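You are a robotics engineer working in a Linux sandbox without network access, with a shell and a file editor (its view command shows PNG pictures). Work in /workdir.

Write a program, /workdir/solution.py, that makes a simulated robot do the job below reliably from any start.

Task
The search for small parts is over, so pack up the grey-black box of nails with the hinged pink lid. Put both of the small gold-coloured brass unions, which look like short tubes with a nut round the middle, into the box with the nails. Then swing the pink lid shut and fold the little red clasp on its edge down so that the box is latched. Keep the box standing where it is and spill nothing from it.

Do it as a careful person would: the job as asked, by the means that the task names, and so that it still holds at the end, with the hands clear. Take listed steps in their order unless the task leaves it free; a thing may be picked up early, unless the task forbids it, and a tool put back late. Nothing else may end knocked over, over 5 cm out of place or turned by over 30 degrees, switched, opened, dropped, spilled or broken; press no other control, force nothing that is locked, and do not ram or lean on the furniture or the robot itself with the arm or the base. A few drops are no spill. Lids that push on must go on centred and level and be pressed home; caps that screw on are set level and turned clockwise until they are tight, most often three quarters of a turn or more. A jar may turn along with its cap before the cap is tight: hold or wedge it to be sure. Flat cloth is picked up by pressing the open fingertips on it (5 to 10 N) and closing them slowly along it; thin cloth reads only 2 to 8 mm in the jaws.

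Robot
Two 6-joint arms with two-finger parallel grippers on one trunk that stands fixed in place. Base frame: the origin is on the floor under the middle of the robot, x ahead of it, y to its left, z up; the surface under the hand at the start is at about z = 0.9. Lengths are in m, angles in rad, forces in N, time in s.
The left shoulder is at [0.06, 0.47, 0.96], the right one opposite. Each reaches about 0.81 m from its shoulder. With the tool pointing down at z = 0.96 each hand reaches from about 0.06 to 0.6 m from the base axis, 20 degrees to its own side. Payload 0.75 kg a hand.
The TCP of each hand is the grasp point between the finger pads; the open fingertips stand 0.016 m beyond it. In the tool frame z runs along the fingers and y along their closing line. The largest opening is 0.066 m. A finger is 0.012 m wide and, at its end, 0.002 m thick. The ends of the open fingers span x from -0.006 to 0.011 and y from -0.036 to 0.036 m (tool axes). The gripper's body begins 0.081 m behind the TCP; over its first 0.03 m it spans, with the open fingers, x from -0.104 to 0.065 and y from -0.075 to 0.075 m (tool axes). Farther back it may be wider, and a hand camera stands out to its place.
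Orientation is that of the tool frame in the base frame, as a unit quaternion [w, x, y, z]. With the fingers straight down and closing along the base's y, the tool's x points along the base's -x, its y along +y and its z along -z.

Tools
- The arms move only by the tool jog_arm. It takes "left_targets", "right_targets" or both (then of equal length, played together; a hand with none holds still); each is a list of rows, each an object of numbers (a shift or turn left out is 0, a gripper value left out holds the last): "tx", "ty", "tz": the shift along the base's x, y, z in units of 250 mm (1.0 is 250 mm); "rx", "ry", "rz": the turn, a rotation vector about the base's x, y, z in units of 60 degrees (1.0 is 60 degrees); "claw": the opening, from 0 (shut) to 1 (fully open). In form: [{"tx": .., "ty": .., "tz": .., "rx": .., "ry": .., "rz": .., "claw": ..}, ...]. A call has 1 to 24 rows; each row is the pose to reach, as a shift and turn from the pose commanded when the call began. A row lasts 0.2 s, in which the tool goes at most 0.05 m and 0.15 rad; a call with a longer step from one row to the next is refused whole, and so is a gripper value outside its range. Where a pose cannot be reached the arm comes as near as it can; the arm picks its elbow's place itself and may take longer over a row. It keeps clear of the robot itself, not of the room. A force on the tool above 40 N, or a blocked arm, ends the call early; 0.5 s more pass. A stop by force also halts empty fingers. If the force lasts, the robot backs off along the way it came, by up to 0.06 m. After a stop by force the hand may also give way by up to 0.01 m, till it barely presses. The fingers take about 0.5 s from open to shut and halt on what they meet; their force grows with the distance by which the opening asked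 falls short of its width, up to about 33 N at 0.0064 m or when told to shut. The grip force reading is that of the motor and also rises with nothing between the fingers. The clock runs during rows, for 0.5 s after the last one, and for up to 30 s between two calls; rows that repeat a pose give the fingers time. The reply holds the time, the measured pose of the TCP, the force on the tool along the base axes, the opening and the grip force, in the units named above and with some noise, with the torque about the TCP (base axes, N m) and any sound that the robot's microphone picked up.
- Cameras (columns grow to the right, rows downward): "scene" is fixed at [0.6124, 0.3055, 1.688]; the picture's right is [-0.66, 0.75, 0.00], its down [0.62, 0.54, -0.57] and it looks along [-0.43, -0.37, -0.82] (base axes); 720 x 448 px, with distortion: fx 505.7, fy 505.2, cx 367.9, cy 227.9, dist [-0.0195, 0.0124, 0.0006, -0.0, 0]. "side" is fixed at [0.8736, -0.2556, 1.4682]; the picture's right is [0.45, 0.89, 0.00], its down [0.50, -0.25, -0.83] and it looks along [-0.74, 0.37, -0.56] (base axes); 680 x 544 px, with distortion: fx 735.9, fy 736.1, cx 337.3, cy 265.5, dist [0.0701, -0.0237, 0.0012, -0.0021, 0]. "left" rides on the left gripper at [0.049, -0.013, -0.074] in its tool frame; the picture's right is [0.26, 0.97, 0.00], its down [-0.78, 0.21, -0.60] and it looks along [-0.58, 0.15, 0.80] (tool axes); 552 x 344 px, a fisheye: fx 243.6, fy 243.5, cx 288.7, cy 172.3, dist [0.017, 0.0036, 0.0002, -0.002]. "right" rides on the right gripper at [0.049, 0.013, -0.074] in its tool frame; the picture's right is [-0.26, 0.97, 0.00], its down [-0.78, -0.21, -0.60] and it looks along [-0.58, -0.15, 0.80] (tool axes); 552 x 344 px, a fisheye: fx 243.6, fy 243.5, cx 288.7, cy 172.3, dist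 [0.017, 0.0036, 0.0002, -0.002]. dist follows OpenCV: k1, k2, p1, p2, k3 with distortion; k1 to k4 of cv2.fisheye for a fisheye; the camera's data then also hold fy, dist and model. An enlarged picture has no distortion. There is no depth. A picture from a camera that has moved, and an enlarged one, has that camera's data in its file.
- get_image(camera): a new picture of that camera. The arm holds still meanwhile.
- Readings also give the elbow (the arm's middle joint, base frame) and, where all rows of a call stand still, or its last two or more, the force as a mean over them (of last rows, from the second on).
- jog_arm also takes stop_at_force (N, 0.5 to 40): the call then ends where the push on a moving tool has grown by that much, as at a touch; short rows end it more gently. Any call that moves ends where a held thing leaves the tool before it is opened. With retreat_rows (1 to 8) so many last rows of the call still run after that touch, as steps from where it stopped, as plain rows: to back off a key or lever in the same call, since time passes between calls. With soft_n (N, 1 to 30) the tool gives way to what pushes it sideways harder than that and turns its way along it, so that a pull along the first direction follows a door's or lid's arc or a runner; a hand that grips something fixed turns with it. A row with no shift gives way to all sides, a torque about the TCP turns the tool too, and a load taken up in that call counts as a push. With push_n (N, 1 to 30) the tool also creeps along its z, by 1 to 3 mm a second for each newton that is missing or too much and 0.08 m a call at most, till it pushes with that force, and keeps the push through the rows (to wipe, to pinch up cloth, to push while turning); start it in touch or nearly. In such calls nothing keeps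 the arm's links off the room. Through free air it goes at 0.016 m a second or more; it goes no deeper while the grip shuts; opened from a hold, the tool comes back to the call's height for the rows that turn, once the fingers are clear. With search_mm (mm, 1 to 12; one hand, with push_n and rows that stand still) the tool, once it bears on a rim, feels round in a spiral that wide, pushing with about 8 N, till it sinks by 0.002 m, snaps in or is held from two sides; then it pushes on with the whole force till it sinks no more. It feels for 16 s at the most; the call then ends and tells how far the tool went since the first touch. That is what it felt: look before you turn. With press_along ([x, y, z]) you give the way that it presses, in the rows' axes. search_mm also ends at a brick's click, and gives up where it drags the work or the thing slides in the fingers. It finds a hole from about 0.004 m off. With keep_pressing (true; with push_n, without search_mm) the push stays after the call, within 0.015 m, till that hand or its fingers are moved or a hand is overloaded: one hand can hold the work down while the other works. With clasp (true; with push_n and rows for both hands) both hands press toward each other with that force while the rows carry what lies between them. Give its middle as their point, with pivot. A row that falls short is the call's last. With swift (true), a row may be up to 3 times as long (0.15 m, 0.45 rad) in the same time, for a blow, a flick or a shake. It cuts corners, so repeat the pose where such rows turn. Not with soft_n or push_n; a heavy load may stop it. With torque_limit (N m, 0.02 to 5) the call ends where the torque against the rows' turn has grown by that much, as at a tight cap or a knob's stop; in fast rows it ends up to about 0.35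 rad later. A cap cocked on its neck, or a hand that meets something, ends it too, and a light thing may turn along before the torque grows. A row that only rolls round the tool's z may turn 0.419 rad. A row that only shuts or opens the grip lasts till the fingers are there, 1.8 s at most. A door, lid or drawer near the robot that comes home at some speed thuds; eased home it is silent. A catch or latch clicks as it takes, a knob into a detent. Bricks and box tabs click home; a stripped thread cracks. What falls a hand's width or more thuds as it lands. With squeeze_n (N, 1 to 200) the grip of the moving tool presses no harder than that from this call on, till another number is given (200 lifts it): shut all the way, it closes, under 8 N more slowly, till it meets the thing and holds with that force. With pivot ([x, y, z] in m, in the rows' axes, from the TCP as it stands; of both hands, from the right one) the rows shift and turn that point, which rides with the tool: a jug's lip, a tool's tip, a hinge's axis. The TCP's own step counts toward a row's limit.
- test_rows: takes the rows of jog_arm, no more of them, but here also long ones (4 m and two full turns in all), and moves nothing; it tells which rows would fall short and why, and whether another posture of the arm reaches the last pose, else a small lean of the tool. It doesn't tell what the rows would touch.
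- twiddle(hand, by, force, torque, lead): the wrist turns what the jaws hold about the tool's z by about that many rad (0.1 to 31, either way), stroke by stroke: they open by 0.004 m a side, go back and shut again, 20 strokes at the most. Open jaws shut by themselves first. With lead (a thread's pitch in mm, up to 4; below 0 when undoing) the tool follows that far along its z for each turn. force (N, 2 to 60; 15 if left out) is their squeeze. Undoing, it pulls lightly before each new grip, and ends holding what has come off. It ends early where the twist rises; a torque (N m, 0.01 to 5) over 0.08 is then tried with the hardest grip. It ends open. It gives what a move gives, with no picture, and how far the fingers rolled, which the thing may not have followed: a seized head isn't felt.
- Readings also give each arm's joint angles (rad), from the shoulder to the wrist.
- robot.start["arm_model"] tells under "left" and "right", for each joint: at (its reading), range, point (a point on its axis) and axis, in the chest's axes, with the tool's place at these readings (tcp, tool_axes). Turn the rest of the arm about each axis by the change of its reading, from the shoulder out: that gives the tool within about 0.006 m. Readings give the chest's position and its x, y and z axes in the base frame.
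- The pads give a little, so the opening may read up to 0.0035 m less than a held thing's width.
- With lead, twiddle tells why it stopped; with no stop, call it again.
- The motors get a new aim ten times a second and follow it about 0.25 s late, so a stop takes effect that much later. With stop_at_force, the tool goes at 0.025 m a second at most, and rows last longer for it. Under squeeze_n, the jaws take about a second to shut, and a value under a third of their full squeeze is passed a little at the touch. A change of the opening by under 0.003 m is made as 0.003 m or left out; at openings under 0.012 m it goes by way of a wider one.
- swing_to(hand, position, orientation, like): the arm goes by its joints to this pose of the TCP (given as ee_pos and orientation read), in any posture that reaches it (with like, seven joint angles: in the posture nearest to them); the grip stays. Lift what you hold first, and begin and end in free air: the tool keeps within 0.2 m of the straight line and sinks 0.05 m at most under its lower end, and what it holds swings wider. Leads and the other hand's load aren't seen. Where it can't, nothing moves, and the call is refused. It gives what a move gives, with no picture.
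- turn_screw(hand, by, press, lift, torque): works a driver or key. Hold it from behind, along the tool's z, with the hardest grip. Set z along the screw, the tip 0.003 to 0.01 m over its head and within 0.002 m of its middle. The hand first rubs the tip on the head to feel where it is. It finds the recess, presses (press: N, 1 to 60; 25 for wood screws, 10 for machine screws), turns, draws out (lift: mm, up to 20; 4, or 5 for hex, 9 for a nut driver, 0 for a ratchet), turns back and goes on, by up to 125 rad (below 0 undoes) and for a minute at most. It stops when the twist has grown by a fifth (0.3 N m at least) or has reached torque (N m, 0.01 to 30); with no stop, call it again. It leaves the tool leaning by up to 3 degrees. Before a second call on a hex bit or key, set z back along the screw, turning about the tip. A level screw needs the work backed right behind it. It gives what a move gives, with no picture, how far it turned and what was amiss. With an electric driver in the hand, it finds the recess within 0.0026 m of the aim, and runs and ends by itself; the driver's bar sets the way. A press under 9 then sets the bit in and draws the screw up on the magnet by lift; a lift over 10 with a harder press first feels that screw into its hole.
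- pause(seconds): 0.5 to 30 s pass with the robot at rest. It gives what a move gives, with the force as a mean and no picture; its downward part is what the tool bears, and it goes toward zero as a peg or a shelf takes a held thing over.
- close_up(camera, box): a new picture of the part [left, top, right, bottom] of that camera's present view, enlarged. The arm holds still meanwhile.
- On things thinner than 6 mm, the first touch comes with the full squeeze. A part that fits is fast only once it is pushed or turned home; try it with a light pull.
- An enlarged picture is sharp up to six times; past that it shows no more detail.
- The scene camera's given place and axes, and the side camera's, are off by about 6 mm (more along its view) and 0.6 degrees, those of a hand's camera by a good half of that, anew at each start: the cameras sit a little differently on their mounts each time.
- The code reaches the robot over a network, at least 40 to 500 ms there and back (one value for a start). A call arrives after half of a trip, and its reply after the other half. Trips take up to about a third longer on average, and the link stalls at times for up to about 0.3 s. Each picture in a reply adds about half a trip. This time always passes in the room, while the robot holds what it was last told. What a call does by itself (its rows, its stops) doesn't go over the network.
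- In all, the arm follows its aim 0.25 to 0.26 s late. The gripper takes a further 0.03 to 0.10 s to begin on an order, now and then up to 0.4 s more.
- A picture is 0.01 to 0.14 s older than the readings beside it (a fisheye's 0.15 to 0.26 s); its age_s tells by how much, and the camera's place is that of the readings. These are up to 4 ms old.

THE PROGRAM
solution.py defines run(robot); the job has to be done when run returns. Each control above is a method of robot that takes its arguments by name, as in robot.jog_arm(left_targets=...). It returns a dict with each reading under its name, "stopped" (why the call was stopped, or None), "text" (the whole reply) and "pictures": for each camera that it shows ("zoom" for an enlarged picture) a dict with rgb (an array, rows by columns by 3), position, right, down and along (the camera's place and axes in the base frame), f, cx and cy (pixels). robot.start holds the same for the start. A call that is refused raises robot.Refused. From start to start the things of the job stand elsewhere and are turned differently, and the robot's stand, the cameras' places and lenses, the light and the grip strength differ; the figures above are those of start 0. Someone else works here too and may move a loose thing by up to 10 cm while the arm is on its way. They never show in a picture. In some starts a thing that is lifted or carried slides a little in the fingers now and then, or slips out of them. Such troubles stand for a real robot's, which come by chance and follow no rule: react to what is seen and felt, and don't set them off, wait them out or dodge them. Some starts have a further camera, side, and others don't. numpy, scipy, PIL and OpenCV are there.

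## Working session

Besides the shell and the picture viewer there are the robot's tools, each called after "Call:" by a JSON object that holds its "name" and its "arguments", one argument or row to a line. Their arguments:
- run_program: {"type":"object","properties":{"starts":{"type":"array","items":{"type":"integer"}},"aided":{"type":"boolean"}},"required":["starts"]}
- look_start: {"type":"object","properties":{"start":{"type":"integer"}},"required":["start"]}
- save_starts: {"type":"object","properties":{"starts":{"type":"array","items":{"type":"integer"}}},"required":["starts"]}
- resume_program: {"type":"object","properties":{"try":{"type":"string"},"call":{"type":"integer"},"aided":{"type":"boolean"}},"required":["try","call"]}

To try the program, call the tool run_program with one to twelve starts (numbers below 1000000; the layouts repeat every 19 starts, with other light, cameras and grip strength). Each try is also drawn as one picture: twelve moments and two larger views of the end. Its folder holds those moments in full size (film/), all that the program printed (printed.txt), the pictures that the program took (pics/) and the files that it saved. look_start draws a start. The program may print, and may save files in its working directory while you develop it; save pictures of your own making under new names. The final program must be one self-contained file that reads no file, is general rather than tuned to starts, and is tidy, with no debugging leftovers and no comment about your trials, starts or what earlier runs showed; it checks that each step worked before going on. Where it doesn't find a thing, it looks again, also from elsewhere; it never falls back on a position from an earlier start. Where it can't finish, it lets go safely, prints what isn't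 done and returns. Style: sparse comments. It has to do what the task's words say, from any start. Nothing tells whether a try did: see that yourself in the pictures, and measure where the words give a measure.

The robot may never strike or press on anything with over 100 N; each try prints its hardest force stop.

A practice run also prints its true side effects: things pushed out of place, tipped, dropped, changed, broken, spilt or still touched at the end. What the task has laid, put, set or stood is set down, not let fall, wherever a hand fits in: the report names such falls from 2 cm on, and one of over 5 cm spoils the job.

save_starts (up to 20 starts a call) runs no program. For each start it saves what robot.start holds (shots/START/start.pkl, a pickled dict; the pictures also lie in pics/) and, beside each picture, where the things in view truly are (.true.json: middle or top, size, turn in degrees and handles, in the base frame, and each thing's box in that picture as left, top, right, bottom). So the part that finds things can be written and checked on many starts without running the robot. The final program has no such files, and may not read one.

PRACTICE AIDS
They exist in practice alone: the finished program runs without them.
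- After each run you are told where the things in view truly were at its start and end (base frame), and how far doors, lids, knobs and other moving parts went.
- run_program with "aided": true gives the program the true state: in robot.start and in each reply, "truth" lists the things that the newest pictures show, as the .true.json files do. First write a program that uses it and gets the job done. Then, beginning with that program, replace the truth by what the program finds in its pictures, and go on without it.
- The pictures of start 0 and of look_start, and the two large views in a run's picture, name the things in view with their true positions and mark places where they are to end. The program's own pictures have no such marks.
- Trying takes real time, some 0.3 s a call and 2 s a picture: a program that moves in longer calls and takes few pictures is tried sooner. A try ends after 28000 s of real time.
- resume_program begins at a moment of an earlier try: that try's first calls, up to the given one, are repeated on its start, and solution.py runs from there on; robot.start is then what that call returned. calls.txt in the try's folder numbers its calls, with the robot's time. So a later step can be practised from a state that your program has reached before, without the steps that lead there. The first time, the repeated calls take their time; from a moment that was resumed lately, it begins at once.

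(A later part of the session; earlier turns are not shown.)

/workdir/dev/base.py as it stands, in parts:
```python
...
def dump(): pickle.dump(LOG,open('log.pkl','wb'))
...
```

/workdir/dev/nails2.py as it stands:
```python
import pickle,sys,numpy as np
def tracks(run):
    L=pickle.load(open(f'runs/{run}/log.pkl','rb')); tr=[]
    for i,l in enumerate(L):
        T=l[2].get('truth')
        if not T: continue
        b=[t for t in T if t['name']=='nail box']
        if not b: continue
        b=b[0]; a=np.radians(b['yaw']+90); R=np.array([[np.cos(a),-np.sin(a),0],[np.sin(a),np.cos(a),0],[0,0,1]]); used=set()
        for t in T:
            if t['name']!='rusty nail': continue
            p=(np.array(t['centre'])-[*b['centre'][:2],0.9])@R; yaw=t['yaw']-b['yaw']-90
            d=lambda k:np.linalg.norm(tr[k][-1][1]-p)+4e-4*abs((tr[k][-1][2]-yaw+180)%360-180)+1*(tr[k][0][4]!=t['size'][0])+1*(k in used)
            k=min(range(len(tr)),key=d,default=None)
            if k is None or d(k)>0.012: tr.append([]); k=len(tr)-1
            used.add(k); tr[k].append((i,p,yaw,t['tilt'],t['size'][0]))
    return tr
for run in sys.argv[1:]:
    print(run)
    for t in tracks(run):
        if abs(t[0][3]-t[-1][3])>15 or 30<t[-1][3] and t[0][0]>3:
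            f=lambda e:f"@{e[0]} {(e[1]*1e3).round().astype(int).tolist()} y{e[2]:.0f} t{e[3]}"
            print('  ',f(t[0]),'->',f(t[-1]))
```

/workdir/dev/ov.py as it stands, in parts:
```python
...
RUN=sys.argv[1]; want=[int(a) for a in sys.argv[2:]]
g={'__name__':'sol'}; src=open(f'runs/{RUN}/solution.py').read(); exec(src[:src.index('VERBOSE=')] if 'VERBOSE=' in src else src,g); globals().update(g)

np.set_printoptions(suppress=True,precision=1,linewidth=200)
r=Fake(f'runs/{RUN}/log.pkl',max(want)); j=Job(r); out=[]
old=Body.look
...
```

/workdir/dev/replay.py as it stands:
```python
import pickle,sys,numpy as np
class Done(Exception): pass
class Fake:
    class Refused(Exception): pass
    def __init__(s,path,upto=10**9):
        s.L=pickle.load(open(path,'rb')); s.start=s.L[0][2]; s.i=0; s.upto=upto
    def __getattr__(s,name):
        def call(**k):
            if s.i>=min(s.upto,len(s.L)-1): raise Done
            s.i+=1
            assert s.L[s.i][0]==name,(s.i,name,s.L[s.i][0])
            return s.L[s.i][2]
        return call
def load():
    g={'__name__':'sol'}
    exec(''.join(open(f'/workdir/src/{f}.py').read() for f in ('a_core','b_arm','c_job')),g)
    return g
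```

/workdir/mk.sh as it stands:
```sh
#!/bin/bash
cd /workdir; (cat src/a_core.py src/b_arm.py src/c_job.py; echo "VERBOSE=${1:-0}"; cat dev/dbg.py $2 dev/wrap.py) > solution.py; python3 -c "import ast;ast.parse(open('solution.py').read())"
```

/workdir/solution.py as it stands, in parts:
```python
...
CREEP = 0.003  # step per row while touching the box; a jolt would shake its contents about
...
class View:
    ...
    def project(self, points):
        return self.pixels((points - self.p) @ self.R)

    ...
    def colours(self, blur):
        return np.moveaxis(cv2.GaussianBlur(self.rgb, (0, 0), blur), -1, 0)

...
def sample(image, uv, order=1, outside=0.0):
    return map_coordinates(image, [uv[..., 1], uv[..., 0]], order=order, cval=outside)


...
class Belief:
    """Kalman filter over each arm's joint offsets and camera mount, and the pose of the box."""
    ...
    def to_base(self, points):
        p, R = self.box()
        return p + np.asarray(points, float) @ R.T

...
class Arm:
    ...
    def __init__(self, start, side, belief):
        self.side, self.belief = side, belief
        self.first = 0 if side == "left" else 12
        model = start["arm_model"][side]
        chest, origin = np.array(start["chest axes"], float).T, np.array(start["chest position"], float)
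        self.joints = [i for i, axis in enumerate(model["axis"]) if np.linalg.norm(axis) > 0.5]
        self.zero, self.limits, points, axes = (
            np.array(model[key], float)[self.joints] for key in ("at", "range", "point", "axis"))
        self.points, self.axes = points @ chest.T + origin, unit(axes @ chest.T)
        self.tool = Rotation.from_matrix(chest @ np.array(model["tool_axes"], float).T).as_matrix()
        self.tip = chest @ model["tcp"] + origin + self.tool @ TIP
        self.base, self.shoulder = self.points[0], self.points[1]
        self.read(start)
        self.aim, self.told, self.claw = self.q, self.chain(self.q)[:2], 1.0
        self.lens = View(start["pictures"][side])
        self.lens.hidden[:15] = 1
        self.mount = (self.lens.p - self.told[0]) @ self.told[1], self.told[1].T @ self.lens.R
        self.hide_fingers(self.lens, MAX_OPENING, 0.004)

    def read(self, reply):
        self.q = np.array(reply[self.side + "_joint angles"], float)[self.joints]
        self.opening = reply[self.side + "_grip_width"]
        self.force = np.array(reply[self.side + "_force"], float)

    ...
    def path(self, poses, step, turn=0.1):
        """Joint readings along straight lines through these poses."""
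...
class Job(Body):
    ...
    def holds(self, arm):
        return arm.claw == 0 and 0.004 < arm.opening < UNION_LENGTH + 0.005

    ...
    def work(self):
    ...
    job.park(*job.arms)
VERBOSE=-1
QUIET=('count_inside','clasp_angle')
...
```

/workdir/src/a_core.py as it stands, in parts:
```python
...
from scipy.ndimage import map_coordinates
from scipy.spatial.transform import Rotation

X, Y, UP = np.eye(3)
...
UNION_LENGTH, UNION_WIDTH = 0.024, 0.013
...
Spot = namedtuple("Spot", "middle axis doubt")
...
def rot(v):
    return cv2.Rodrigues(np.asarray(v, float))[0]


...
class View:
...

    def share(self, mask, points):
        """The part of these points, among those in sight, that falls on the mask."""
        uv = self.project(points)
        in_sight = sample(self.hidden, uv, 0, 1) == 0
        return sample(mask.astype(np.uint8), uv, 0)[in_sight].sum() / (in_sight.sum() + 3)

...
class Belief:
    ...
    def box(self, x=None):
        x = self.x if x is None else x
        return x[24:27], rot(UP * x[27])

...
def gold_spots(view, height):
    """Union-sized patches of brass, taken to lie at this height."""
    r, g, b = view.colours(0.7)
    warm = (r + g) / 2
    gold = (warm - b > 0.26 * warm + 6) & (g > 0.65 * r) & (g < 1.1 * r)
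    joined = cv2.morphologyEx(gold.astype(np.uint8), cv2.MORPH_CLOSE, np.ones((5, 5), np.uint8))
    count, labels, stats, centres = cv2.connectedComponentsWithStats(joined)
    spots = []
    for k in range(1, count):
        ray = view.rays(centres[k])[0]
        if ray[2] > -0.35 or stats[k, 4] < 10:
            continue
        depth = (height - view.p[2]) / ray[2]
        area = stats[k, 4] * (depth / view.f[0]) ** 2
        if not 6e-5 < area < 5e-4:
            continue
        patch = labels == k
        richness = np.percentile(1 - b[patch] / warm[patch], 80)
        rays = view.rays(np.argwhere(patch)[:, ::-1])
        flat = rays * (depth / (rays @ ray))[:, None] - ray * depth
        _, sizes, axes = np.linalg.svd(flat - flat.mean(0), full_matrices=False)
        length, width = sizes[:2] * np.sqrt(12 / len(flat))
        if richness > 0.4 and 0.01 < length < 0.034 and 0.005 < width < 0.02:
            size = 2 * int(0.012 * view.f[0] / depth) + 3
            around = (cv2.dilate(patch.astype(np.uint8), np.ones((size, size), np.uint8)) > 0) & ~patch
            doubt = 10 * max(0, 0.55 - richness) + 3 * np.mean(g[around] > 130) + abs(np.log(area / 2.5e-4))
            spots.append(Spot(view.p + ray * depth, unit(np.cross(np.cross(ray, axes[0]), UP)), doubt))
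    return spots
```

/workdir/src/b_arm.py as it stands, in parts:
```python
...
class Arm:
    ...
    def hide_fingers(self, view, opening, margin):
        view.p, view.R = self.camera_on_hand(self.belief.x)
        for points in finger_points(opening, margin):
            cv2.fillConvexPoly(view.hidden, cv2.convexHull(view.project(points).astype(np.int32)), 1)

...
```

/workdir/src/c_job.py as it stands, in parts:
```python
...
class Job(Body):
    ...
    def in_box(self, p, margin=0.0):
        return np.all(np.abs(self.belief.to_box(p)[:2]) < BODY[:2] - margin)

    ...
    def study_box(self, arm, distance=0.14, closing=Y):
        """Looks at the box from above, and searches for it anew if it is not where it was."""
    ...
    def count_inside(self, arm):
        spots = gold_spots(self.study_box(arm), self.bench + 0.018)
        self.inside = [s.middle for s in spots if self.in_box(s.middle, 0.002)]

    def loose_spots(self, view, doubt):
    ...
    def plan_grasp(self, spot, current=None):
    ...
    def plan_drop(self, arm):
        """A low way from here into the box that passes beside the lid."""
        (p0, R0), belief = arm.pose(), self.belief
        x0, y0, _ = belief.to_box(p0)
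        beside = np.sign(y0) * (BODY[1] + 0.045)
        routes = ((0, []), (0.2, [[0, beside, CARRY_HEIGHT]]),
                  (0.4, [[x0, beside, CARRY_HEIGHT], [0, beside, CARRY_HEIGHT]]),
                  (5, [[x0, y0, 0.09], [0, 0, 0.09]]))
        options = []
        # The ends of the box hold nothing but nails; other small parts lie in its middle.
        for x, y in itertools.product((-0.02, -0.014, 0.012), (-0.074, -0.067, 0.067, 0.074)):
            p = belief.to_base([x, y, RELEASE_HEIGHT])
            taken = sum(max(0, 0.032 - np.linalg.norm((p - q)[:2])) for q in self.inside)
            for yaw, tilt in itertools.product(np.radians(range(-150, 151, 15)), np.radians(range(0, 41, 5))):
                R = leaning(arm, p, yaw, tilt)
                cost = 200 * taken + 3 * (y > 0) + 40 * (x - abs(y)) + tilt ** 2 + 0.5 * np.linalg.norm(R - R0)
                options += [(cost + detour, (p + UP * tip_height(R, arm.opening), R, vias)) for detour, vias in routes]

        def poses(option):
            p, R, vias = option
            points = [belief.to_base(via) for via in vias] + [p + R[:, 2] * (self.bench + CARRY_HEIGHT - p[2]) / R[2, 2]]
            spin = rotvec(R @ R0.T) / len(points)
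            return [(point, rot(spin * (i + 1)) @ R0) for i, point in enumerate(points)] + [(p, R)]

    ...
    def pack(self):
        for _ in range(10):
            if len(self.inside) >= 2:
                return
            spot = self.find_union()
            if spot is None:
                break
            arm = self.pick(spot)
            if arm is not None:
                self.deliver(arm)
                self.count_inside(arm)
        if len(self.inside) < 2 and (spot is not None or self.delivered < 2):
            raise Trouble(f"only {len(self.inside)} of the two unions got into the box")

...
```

View /workdir/v/a.png

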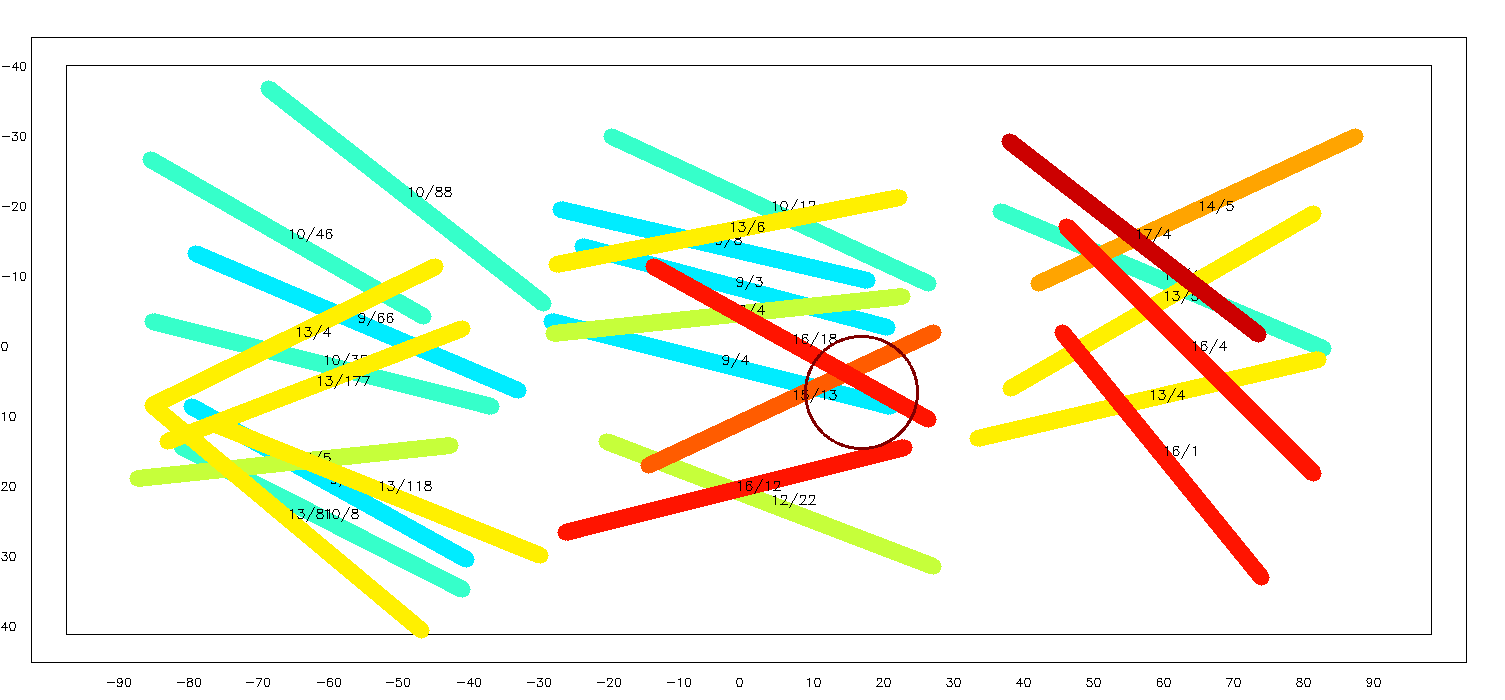

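```bash
cd /workdir; python3 dev/nails2.py $(cd runs; ls -d 032_*); ls runs/032_start3; python3 - <<'E'
import pickle
L=pickle.load(open('runs/032_start3/log.pkl','rb'))
print([t for t in L[49][2]['truth'] if 'nail' in t['name']][:4])
E
```

```text
032_start0
   @1 [2, -61, 10] y-104 t32 -> @121 [1, -60, 9] y-107 t54
   @11 [-22, -49, 10] y-128 t88 -> @120 [-22, -44, 11] y-132 t83
   @11 [-4, -56, 9] y67 t66 -> @75 [-4, -56, 9] y69 t52
   @48 [0, 6, 16] y-119 t18 -> @120 [-2, 8, 14] y-111 t48
   @66 [21, -53, 13] y68 t117 -> @71 [27, -58, 11] y60 t169
   @66 [25, -61, 10] y-117 t9 -> @71 [22, -60, 9] y-110 t43
032_start1
   @1 [-2, -65, 13] y116 t4 -> @161 [-7, -67, 12] y111 t88
   @1 [2, -61, 10] y-104 t32 -> @161 [0, -60, 9] y-107 t51
   @1 [-4, -56, 9] y67 t66 -> @161 [-3, -56, 9] y72 t89
   @11 [-22, -49, 10] y-128 t88 -> @160 [-22, -47, 10] y-131 t88
   @22 [20, -53, 13] y68 t118 -> @66 [20, -53, 13] y68 t117
   @37 [-1, 6, 16] y-119 t18 -> @160 [-2, 9, 14] y-112 t54
   @67 [18, -54, 11] y95 t162 -> @115 [18, -54, 11] y95 t162
   @79 [30, -69, 9] y-106 t38 -> @115 [30, -69, 9] y-106 t38
032_start2
   @11 [-4, -56, 9] y67 t66 -> @69 [-4, -56, 9] y69 t52
   @43 [-1, 6, 16] y-119 t18 -> @113 [-2, 9, 14] y-114 t52
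   @49 [20, -53, 13] y68 t117 -> @66 [23, -54, 13] y73 t155
032_start3
   @1 [-2, -65, 13] y116 t4 -> @117 [-2, -72, 12] y132 t46
   @1 [5, -62, 13] y-69 t177 -> @117 [6, -63, 12] y-61 t135
   @1 [24, -66, 13] y-130 t81 -> @69 [29, -66, 11] y-114 t103
   @1 [2, -61, 10] y-104 t32 -> @117 [0, -61, 9] y-106 t54
   @11 [-4, -56, 9] y67 t66 -> @117 [-5, -56, 9] y71 t44
   @64 [20, -53, 13] y68 t118 -> @67 [20, -53, 13] y68 t118
   @64 [23, -56, 6] y87 t2 -> @69 [21, -52, 12] y86 t47
   @70 [-1, 6, 16] y-119 t18 -> @116 [-2, 9, 14] y-113 t50
032_start6
   @0 [-4, -56, 9] y67 t66 -> @146 [-3, -55, 9] y70 t46
   @1 [24, -66, 13] y-130 t81 -> @146 [28, -68, 11] y-118 t107
   @1 [2, -61, 10] y-104 t32 -> @146 [3, -60, 9] y-105 t55
   @49 [20, -53, 13] y68 t117 -> @100 [23, -53, 13] y71 t107
   @62 [-1, 6, 16] y-119 t18 -> @145 [-2, 9, 14] y-112 t77
032_start7
   @0 [5, -62, 13] y-69 t177 -> @148 [5, -61, 12] y-67 t71
   @1 [2, -61, 10] y-104 t32 -> @148 [2, -60, 9] y-105 t56
   @11 [-22, -49, 10] y-128 t88 -> @147 [-19, -47, 10] y-140 t90
   @11 [-4, -56, 9] y67 t66 -> @148 [-4, -55, 9] y69 t52
   @38 [0, 6, 16] y-119 t18 -> @147 [-2, 9, 14] y-114 t55
   @44 [25, -61, 10] y-117 t9 -> @107 [24, -60, 9] y-111 t44
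   @44 [21, -53, 13] y68 t117 -> @63 [21, -53, 13] y68 t117
   @64 [30, -58, 11] y63 t73 -> @107 [30, -58, 11] y63 t73
   @82 [39, -72, 6] y-92 t90 -> @107 [39, -72, 6] y-92 t90
   @130 [2, -4, 9] y76 t2 -> @143 [3, -3, 9] y76 t18
032_start8
   @0 [-3, -56, 9] y67 t66 -> @109 [-7, -62, 10] y70 t42
   @11 [0, 6, 16] y-119 t18 -> @108 [-3, 9, 14] y-113 t53
   @11 [21, -53, 13] y68 t118 -> @61 [22, -57, 13] y85 t75
   @35 [-7, -71, 12] y126 t132 -> @109 [-9, -71, 12] y126 t132
   @43 [25, -61, 10] y-117 t9 -> @61 [24, -61, 10] y-113 t27
   @60 [30, -68, 11] y-112 t110 -> @61 [30, -68, 11] y-112 t110
032_start9
   @1 [-16, -66, 10] y-120 t46 -> @163 [-18, -63, 9] y-127 t2
   @1 [16, -65, 12] y96 t6 -> @163 [18, -67, 12] y97 t35
   @1 [2, -61, 10] y-104 t32 -> @163 [1, -61, 9] y-106 t56
   @11 [-22, -49, 10] y-128 t88 -> @162 [-21, -48, 10] y-128 t88
   @11 [-4, -56, 9] y67 t66 -> @163 [-4, -55, 9] y70 t46
   @39 [-1, 6, 16] y-119 t18 -> @162 [-2, 9, 14] y-113 t53
   @67 [20, -53, 13] y68 t118 -> @117 [21, -52, 12] y84 t159
   @87 [38, -68, 6] y-92 t155 -> @123 [38, -68, 6] y-92 t155
calls.txt
film
film.png
log.pkl
pics
printed.txt
solution.py
state_latch_89.pkl
state_shut_lid_72.pkl
[{'name': 'nail box', 'centre': [0.359, -0.03, 0.917], 'size': [0.205, 0.091, 0.034], 'yaw': -90.0, 'tilt': 0, 'foot_top_z': [0.9, 0.934]}, {'name': 'nail box lid', 'centre': [0.454, -0.03, 0.935], 'handles': [[0.497, -0.062, 0.95]], 'moves': 'turns', 'axis': [0.0, 1.0, 0.0], 'pivot': [0.406, -0.03, 0.935], 'now': 166.0, 'shut_open': [0.0, 166.0]}, {'name': 'nail box clasp', 'centre': [0.507, -0.03, 0.953], 'handles': [[0.515, -0.03, 0.96]], 'moves': 'turns', 'axis': [0.0, 1.0, 0.0], 'pivot': [0.496, -0.03, 0.948], 'now': 60.0, 'shut_open': [0.0, 60.0]}, {'name': 'rusty nail', 'centre': [0.343, 0.025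, 0.917], 'size': [0.045, 0.006, 0.006], 'yaw': -128.0, 'tilt': 4, 'foot_top_z': [0.912, 0.922]}]
```

```bash
cd /workdir; grep -rl "tipped" runs --include=*.txt --include=*.json 2>/dev/null | head; ls runs | tr '\n' ' '; tail -3 runs/032_start3/calls.txt; python3 dev/nails2.py 029_start12 029_start17 029_start4 029_start5
```

```text
002_start0 003_start0 004_start0 005_start0 006_start0 007_start0 008_start0 008_start13 008_start4 009_start4 010_start0 011_start0 012_start0 013_start0 014_start0 015_start0 016_start0 016_start10 016_start15 017_start10 017_start18 018_start1 019_start18 020_start18 021_start18 022_start18 023_start18 024_start18 025_start18 026_start0 027_start18 028_start18 029_start12 029_start17 029_start4 029_start5 030_start18 031_start18 032_start0 032_start1 032_start2 032_start3 032_start6 032_start7 032_start8 032_start9 115 221.3 s jog_arm
116 221.4 s get_image
117 225.8 s jog_arm
029_start12
   @0 [2, -61, 10] y-104 t32 -> @109 [2, -61, 9] y-105 t56
   @1 [24, -66, 13] y-130 t81 -> @109 [27, -68, 12] y-121 t108
   @20 [20, -53, 13] y68 t118 -> @30 [20, -53, 13] y68 t118
   @33 [-1, 6, 16] y-119 t18 -> @108 [-3, 9, 14] y-112 t49
029_start17
   @1 [24, -66, 13] y-130 t81 -> @111 [27, -67, 12] y-120 t109
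   @1 [2, -61, 10] y-104 t32 -> @111 [3, -61, 9] y-103 t16
   @10 [-4, -56, 9] y67 t66 -> @111 [-3, -58, 9] y72 t94
   @11 [-22, -49, 10] y-128 t88 -> @110 [-21, -49, 10] y-128 t88
   @42 [-21, 58, 14] y-142 t105 -> @87 [-22, 58, 14] y-142 t105
   @44 [0, 6, 16] y-119 t18 -> @110 [-2, 9, 14] y-112 t48
   @66 [-20, -62, 9] y-136 t46 -> @111 [-21, -61, 9] y-138 t47
   @89 [2, -4, 9] y77 t3 -> @102 [3, -3, 9] y75 t25
029_start4
   @0 [3, -61, 10] y-104 t32 -> @85 [2, -61, 9] y-104 t56
   @4 [1, 63, 16] y45 t4 -> @68 [-1, 65, 16] y42 t43
   @20 [25, -66, 13] y-130 t81 -> @82 [26, -67, 12] y-125 t108
   @21 [21, -53, 13] y68 t118 -> @85 [21, -53, 13] y70 t117
   @35 [-21, -61, 9] y-138 t47 -> @110 [-22, -61, 9] y-136 t47
   @37 [0, 6, 16] y-119 t18 -> @103 [-5, 9, 15] y-112 t161
   @37 [8, 6, 14] y115 t13 -> @109 [4, 8, 12] y115 t31
   @65 [-28, 43, 11] y-105 t113 -> @109 [-30, 43, 11] y-105 t112
   @104 [-3, 11, 12] y-92 t152 -> @109 [-3, 11, 12] y-92 t153
029_start5
   @1 [24, -66, 13] y-130 t81 -> @112 [26, -67, 12] y-121 t108
   @1 [2, -61, 10] y-104 t32 -> @112 [1, -61, 9] y-105 t54
   @20 [20, -53, 13] y68 t118 -> @31 [20, -53, 13] y68 t118
   @35 [-21, -62, 9] y-134 t46 -> @112 [-22, -62, 9] y-138 t46
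   @69 [-1, 6, 16] y-119 t18 -> @111 [-3, 9, 14] y-113 t51
```

View /workdir/runs/032_start3/film.png

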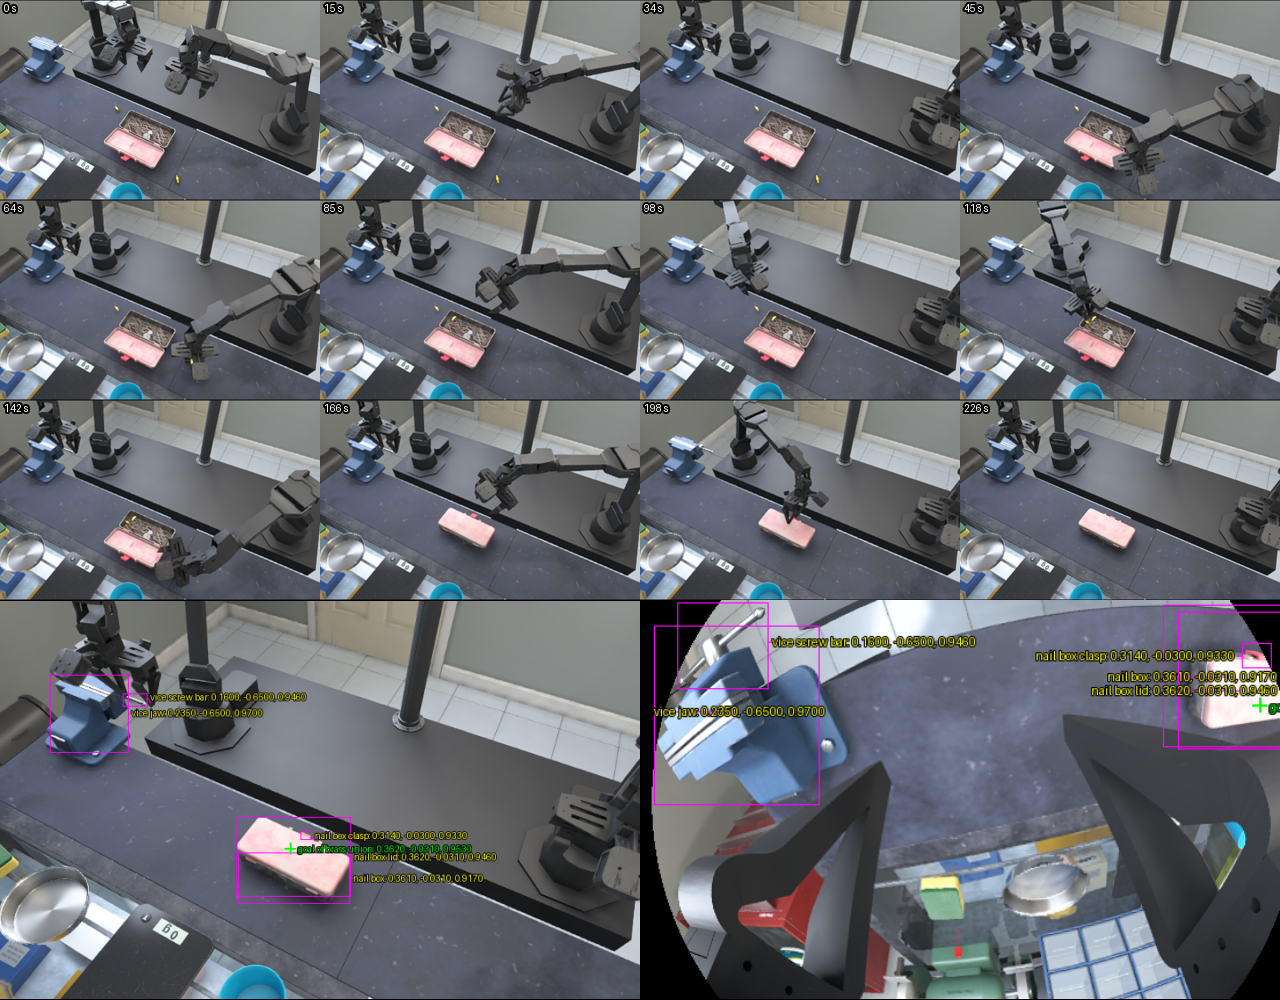

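```bash
cd /workdir; cat > dev/ins.py <<'E'
import sys,pickle; sys.path.insert(0,'dev')
from replay import *
import cv2
store=[]
for RUN in sys.argv[2:]:
    g={'__name__':'sol'}; src=open(f'runs/{RUN}/solution.py').read(); exec(src[:src.index('VERBOSE=')] if 'VERBOSE=' in src else src,g)
    if RUN.startswith('029'): g.update(SWEEP=5.9,CREEP=0.003)
    r=Fake(f'runs/{RUN}/log.pkl'); j=g['Job'](r)
    old=g['Job'].study_box
    def sb(s,arm,*a,**k):
        v=old(s,arm,*a,**k)
        if not s.holds(arm): store.append(dict(run=RUN,i=r.i,pic=r.L[r.i][2]['pictures'][arm.side],p=v.p,R=v.R,x=s.belief.x.copy(),n=len(s.inside),delivered=s.delivered))
        return v
    g['Job'].study_box=sb
    def stop(s,*a): raise Done
    g['Job'].swing_lid=stop
    try: j.work()
    except Done: pass
    except Exception as e: print(RUN,repr(e))
pickle.dump(store,open(sys.argv[1],'wb')); print(len(store))
E
(OMP_NUM_THREADS=1 python3 dev/ins.py dev/insA.pkl 032_start0 032_start1 032_start2 032_start3 029_start12 029_start17 &  OMP_NUM_THREADS=1 python3 dev/ins.py dev/insB.pkl 032_start6 032_start7 032_start8 032_start9 029_start4 029_start5; wait)
cat > dev/ins3.py <<'E'
import sys,pickle; sys.path.insert(0,'dev')
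from replay import *
from scipy.spatial import cKDTree
globals().update(load())
S=sum((pickle.load(open(f,'rb')) for f in sys.argv[1:]),[]); last=None
for s in S:
    v=View(s['pic']); v.p,v.R=s['p'],s['R']; b=Belief(); b.x=s['x']
    r,g,bl=v.colours(0.7); warm=(r+g)/2; res=[]
    for lo in (0.65,0.8):
        gold=(warm-bl>0.26*warm+6)&(g>lo*r)&(g<1.1*r)
        P=b.to_base(np.mgrid[-42:43,-100:101,18:19].reshape(3,-1).T/1000)
        P=P[sample(gold.astype(np.uint8),v.project(P),0)>0]; o=[]
        while len(P) and len(o)<3:
            near=cKDTree(P).query_ball_point(P,0.012,return_length=True); o.append(int(near.max()))
            m=P[np.linalg.norm(P-P[near.argmax()],axis=1)<0.012].mean(0); P=P[np.linalg.norm(P-m,axis=1)>0.015]
        res.append(o)
    if s['run']!=last: print('\n'+s['run'],end=' '); last=s['run']
    if s['delivered'] or res[0]: print(f"d{s['delivered']}",*res,end='; ')
E
python3 dev/ins3.py dev/insA.pkl dev/insB.pkl
```

```text
42
42

032_start0 d1 [246] [246]; d2 [280, 211, 3] [194, 98, 3]; d2 [286, 254, 25] [286, 254, 25]; 
032_start1 d1 [300] [293]; d2 [347, 339, 50] [297, 235, 16]; d2 [364, 353, 26] [329, 249, 45]; 
032_start2 d1 [206] [206]; d2 [260, 227, 39] [260, 227, 39]; d2 [368, 193, 1] [362, 193, 2]; 
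032_start3 d1 [354, 8] [307, 4]; d2 [307, 272] [302, 272]; d2 [394, 367, 9] [284, 237, 7]; 
029_start12 d1 [313] [313]; d2 [353, 300] [353, 300]; d2 [349, 309, 3] [349, 309, 3]; 
029_start17 d1 [131] [131]; d2 [271, 239] [271, 239]; d2 [335, 130] [329, 130]; 
032_start6 d1 [347, 8, 8] [264, 16]; d2 [295, 221, 1] [295, 221, 1]; d2 [385, 343, 11] [309, 282, 11]; 
032_start7 d1 [220] [220]; d2 [346, 105] [346, 105]; d2 [248, 186, 30] [248, 186, 30]; 
032_start8 d1 [327, 1] [317, 4]; d2 [326, 307, 2] [326, 307, 2]; d2 [340, 247, 44] [317, 239, 44]; 
032_start9 d1 [316, 4] [300, 8]; d2 [294, 275] [294, 275]; d2 [351, 301, 32] [333, 271, 29]; 
029_start4 d1 [303] [297]; d2 [341, 296] [319, 293]; d2 [298, 292] [294, 280, 7]; 
029_start5 d1 [312, 1] [306, 2]; d2 [304, 269, 2] [304, 268, 2]; d2 [304, 286, 7] [298, 280, 2]; 
```

```bash
cd /workdir; python3 - <<'E'
def sub(f,a,b):
    s=open(f).read(); assert s.count(a)==1,(f,a,s.count(a)); open(f,'w').write(s.replace(a,b)) 
A,B,C='src/a_core.py','src/b_arm.py','src/c_job.py'
sub(A,"from scipy.spatial.transform","from scipy.spatial import cKDTree\nfrom scipy.spatial.transform")
sub(A,"""    def share(self, mask, points):""","""    def gold(self):
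        r, g, b = self.colours(0.7)
        warm = (r + g) / 2
        return ((warm - b > 0.26 * warm + 6) & (g > 0.65 * r) & (g < 1.1 * r)).astype(np.uint8)

    def share(self, mask, points):""")
sub(A,"""    gold = (warm - b > 0.26 * warm + 6) & (g > 0.65 * r) & (g < 1.1 * r)
    joined = cv2.morphologyEx(gold.astype(np.uint8), cv2""","""    joined = cv2.morphologyEx(view.gold(), cv2""")
sub(C,"""        spots = gold_spots(self.study_box(arm), self.bench + 0.018)
        self.inside = [s.middle for s in spots if self.in_box(s.middle, 0.002)]
""","""        \"\"\"Finds the unions in the box as dense patches of brass on a millimetre grid over the nails.\"\"\"
        view, self.inside = self.study_box(arm), []
        points = self.belief.to_base(np.mgrid[-42:43, -100:101, 18:19].reshape(3, -1).T / 1000)
        points = points[sample(view.gold(), view.project(points), 0) > 0]
        while len(points):
            patch = max(cKDTree(points).query_ball_point(points, UNION_LENGTH / 2), key=len)
            if len(patch) < 80:
                break
            self.inside.append(points[patch].mean(0))
            points = points[np.linalg.norm(points - self.inside[-1], axis=1) > 0.015]
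""")
sub(C,"""        # The ends of the box hold nothing but nails; other small parts lie in its middle.
        for x, y in itertools.product((-0.02, -0.014, 0.012), (-0.074, -0.067, 0.067, 0.074)):""",
"""        # The nails lie lowest along the front wall, and other small parts lie in the middle of the box.
        for x, y in itertools.product((-0.024, -0.02, -0.015), (-0.079, -0.073, -0.056, -0.05, 0.073)):""")
sub(C,"max(0, 0.032 - np.linalg.norm((p - q)[:2]))","max(0, 0.025 - np.linalg.norm((p - q)[:2]))")
sub(C,"cost = 200 * taken + 3 * (y > 0) + 40 * (x - abs(y))","cost = 200 * taken + 3 * (y > 0) + 110 * x - 70 * abs(y)")
sub(C,"""            if len(self.inside) >= 2:
                return
            spot""","""            if min(len(self.inside), self.delivered) >= 2:
                return
            spot""")
E
cat > dev/gmap.py <<'E'
import sys,pickle,time; sys.path.insert(0,'dev')
from replay import *
globals().update(load())
r=Fake('runs/032_start0/log.pkl'); j=Job(r); bx,by=float(sys.argv[1]),float(sys.argv[2]); j.belief.x[24:26]=bx,by
for x in np.arange(-0.11,0.23,0.02):
    row=''
    for y in np.arange(-0.255,0.26,0.02):
        if abs(y)<0.109 and -0.051<x<0.135: row+=' #'; continue
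        n=0
        for a in (0.2,1.0,1.8,2.6):
            n+=j.plan_grasp(Spot(np.array([bx+x,by+y,0.906]),rot(UP*a)@X,0)) is None
        row+=' '+'.1234'[n]
    print(f'{x:5.2f}',row,flush=True)
E
(OMP_NUM_THREADS=1 timeout 560 python3 dev/gmap.py 0.359 -0.03 > v/g1.txt & OMP_NUM_THREADS=1 timeout 560 python3 dev/gmap.py 0.408 -0.08 > v/g2.txt; wait); cat v/g1.txt v/g2.txt
```

```text
-0.11  . . . . . . . . . . . . . . . . . . . . . . . . . .
-0.09  . . . . . . . . . . . . . . . . . . . . . . . . . .
-0.07  . . . . . . . . . . . . . . . . . . . . . . . . . .
-0.05  . . . . . . . . # # # # # # # # # # # . . . . . . .
-0.03  . . . . . . . 1 # # # # # # # # # # # . . . . . . .
-0.01  . . . . . . . 2 # # # # # # # # # # # . . . . . . .
 0.01  . . . . . . . 2 # # # # # # # # # # # . . . . . . .
 0.03  . . . . . . . 2 # # # # # # # # # # # . . . . . . .
 0.05  . . . . . . . 2 # # # # # # # # # # # . . . . . . .
 0.07  . . . . . . . . # # # # # # # # # # # . . . . . . .
 0.09  . . . . . . . . # # # # # # # # # # # . . . . . . .
 0.11  . . . . . . . . # # # # # # # # # # # . . . . . . .
 0.13  . . . . . . . . # # # # # # # # # # # . . . . . . .
 0.15  . . . . . . . . 1 4 4 4 4 4 4 4 4 4 . . . . . . . .
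 0.17  . . . . . . . . . 1 2 3 4 4 4 4 3 2 . . . . . . . .
 0.19  . . . . . . . . . . . 1 4 4 4 2 2 2 . . . . . . . .
 0.21  . . . . . . . . . . . 2 2 4 4 4 2 . . . . . . . . .
-0.11  . . . . . . . . . . . . . . . . . . . . . . . . . .
-0.09  . . . . . . . . . . . . . . . . . . . . . . . . . .
-0.07  . . . . . . . . . . . . . . . . . . . . . . . . . .
-0.05  . . . . . . . . # # # # # # # # # # # . . . . . . .
-0.03  . . . . . . . 1 # # # # # # # # # # # . . . . . . .
-0.01  . . . . . . . 2 # # # # # # # # # # # . . . . . . .
 0.01  . . . . . . . 2 # # # # # # # # # # # . . . . . . .
 0.03  . . . . . . . 2 # # # # # # # # # # # . . . . . . .
 0.05  . . . . . . . 2 # # # # # # # # # # # . . . . . . .
 0.07  . . . . . . . . # # # # # # # # # # # . . . . . . .
 0.09  . . . . . . . . # # # # # # # # # # # . . . . . . .
 0.11  . . . . . . . . # # # # # # # # # # # . . . . . . .
 0.13  . . . . . . . . # # # # # # # # # # # . . . . . . .
 0.15  . . . . . . . . 2 4 4 4 4 4 4 4 4 4 2 . . . . . . .
 0.17  . . . . . . . . . 3 4 4 4 4 4 4 4 4 2 . . . . . . .
 0.19  . . . . . . . . . . . 4 4 4 4 4 4 4 1 . . . . . . .
 0.21  . . . . . . . . . 1 2 4 4 4 4 4 4 4 4 2 . . . . . .
```

```bash
cd /workdir; python3 - <<'E'
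import pickle
L=pickle.load(open('runs/032_start1/log.pkl','rb'))
print([(i,l[1]['camera']) for i,l in enumerate(L) if l[0]=='get_image' and 25<i<75])
E
python3 dev/ov.py 032_start1 33 57 58 59 60 61 62 63 64 65
```

```text
[(33, 'right'), (39, 'right'), (41, 'scene'), (42, 'side'), (45, 'left'), (48, 'left'), (59, 'left'), (62, 'left'), (65, 'left'), (71, 'left'), (73, 'scene'), (74, 'side')]
33 True x [-12.7  -7.    7.8  69.1 -13.6  27.3   3.3  -3.    0.6  -0.1  -4.2  -1.6] tip-raw [-6.6  6.1  0.6]
59 False x [ -5.2 -10.8  12.8  34.2 -24.7  -7.   -3.3  -4.2  -3.2   0.8   1.4   2.1] tip-raw [-1.  -2.4  4.6]
62 True x [ -4.4 -11.6   8.2  37.4 -16.4  -9.1  -3.3  -4.3  -3.2  -0.3   0.8   1.8] tip-raw [-3.9 -2.8  4.5]
65 False x [ -4.4 -11.6   8.2  37.4 -16.4  -9.1  -3.3  -4.3  -3.2  -0.3   0.8   1.8] tip-raw [-2.1 -2.6  6. ]
```

View /workdir/v/a.png

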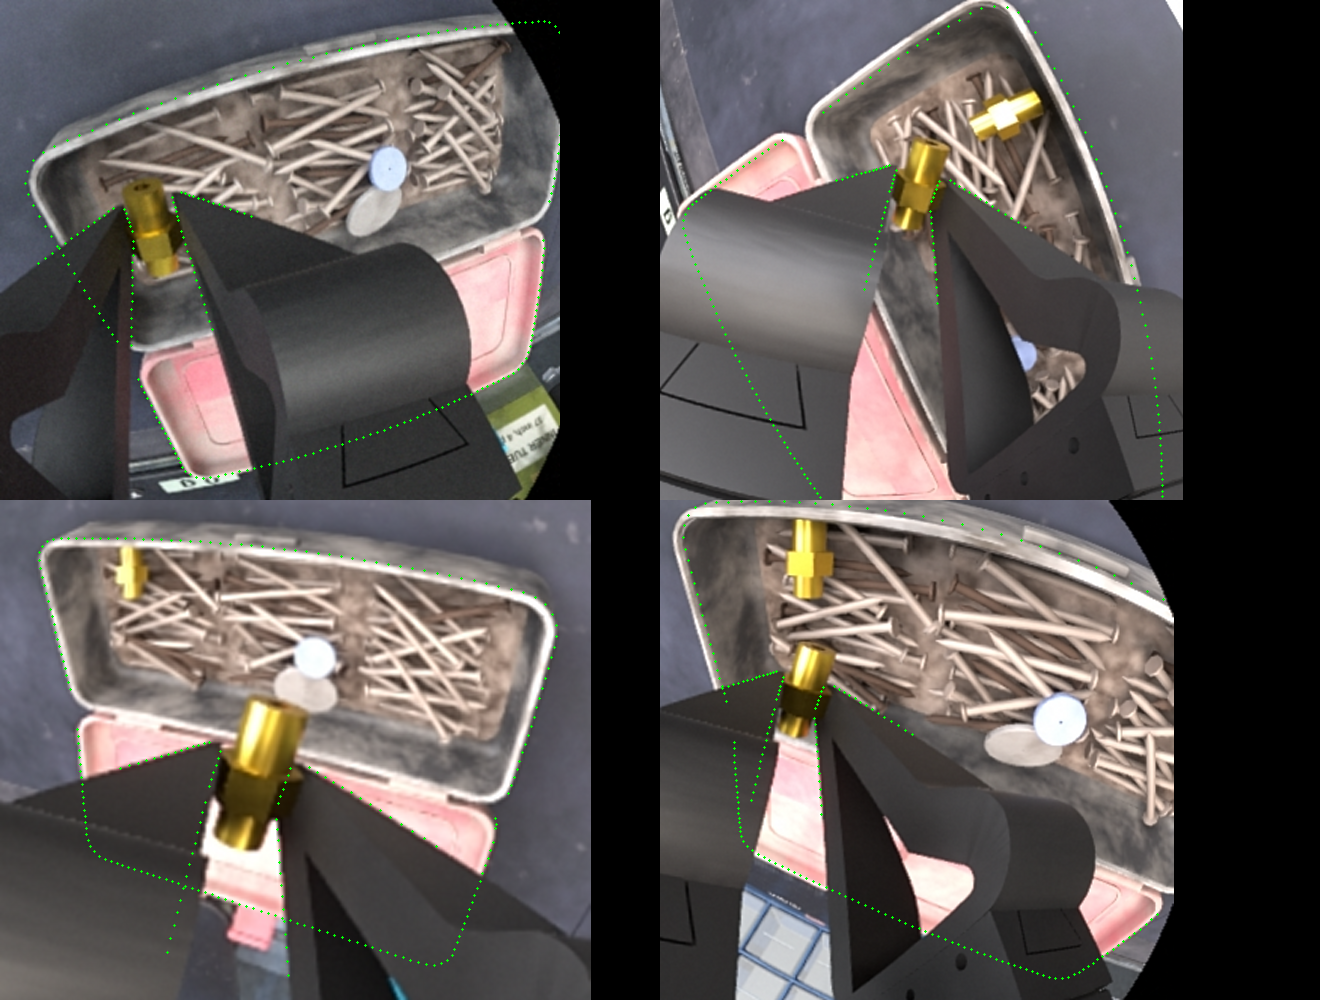

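```bash
cd /workdir; cat > dev/mask.py <<'E'
import sys,pickle; sys.path.insert(0,'dev')
from replay import *
import cv2
globals().update(load())
out=[]
for run,i in (('032_start1',33),('032_start1',59),('032_start1',65),('032_start1',48),('032_start1',39),('032_start1',71)):
    r=Fake(f'runs/{run}/log.pkl'); j=Job(r); rep=r.L[i][2]; side=r.L[i][1]['camera']; arm=j.arms[side=='right']; arm.read(rep)
    v=View(rep['pictures'][side]); arm.hide_fingers(v,arm.opening,0.002)
    im=(255*(v.rgb/255)**0.6).astype(np.uint8); cs,_=cv2.findContours(v.hidden,cv2.RETR_LIST,cv2.CHAIN_APPROX_NONE); cv2.drawContours(im,cs,-1,(0,255,0),1); out.append(im)
cv2.imwrite('v/a.png',np.vstack([np.hstack(out[i:i+3]) for i in range(0,len(out),3)])[...,::-1])
E
python3 dev/mask.py
```

```text
Traceback (most recent call last):
  File "/workdir/dev/mask.py", line 7, in <module>
    r=Fake(f'runs/{run}/log.pkl'); j=Job(r); rep=r.L[i][2]; side=r.L[i][1]['camera']; arm=j.arms[side=='right']; arm.read(rep)
                                                                                                                 ~~~~~~~~^^^^^
  File "<string>", line 438, in read
KeyError: 'right_joint angles'
```

View /workdir/v/a.png

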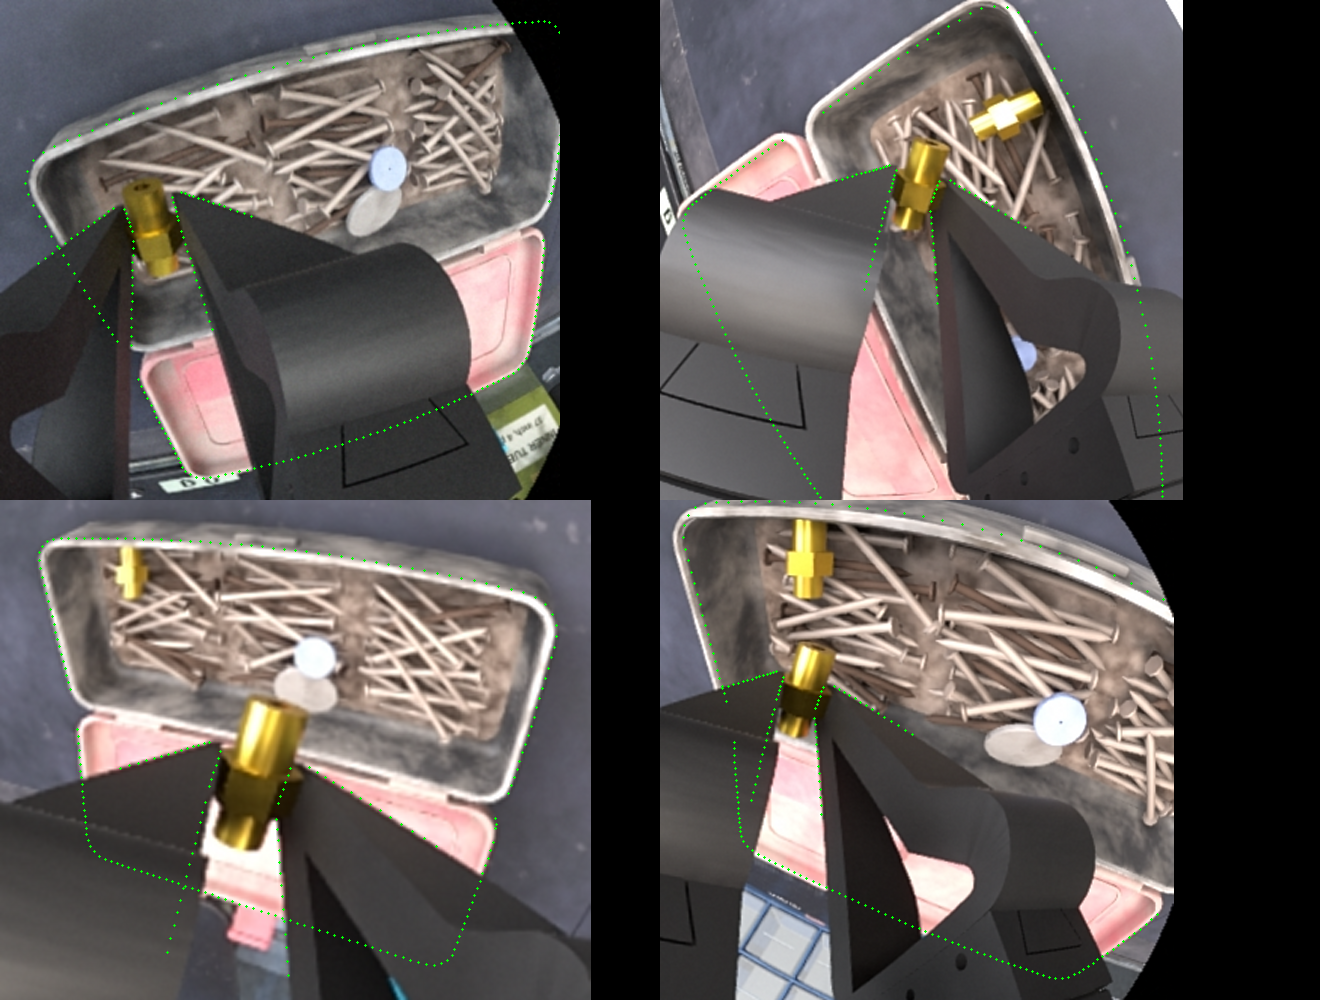

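```bash
cd /workdir; sed -i 's/arm.read(rep)/arm.read(r.L[i-1][2])/' dev/mask.py; python3 dev/mask.py
```

```text
(no output)
```

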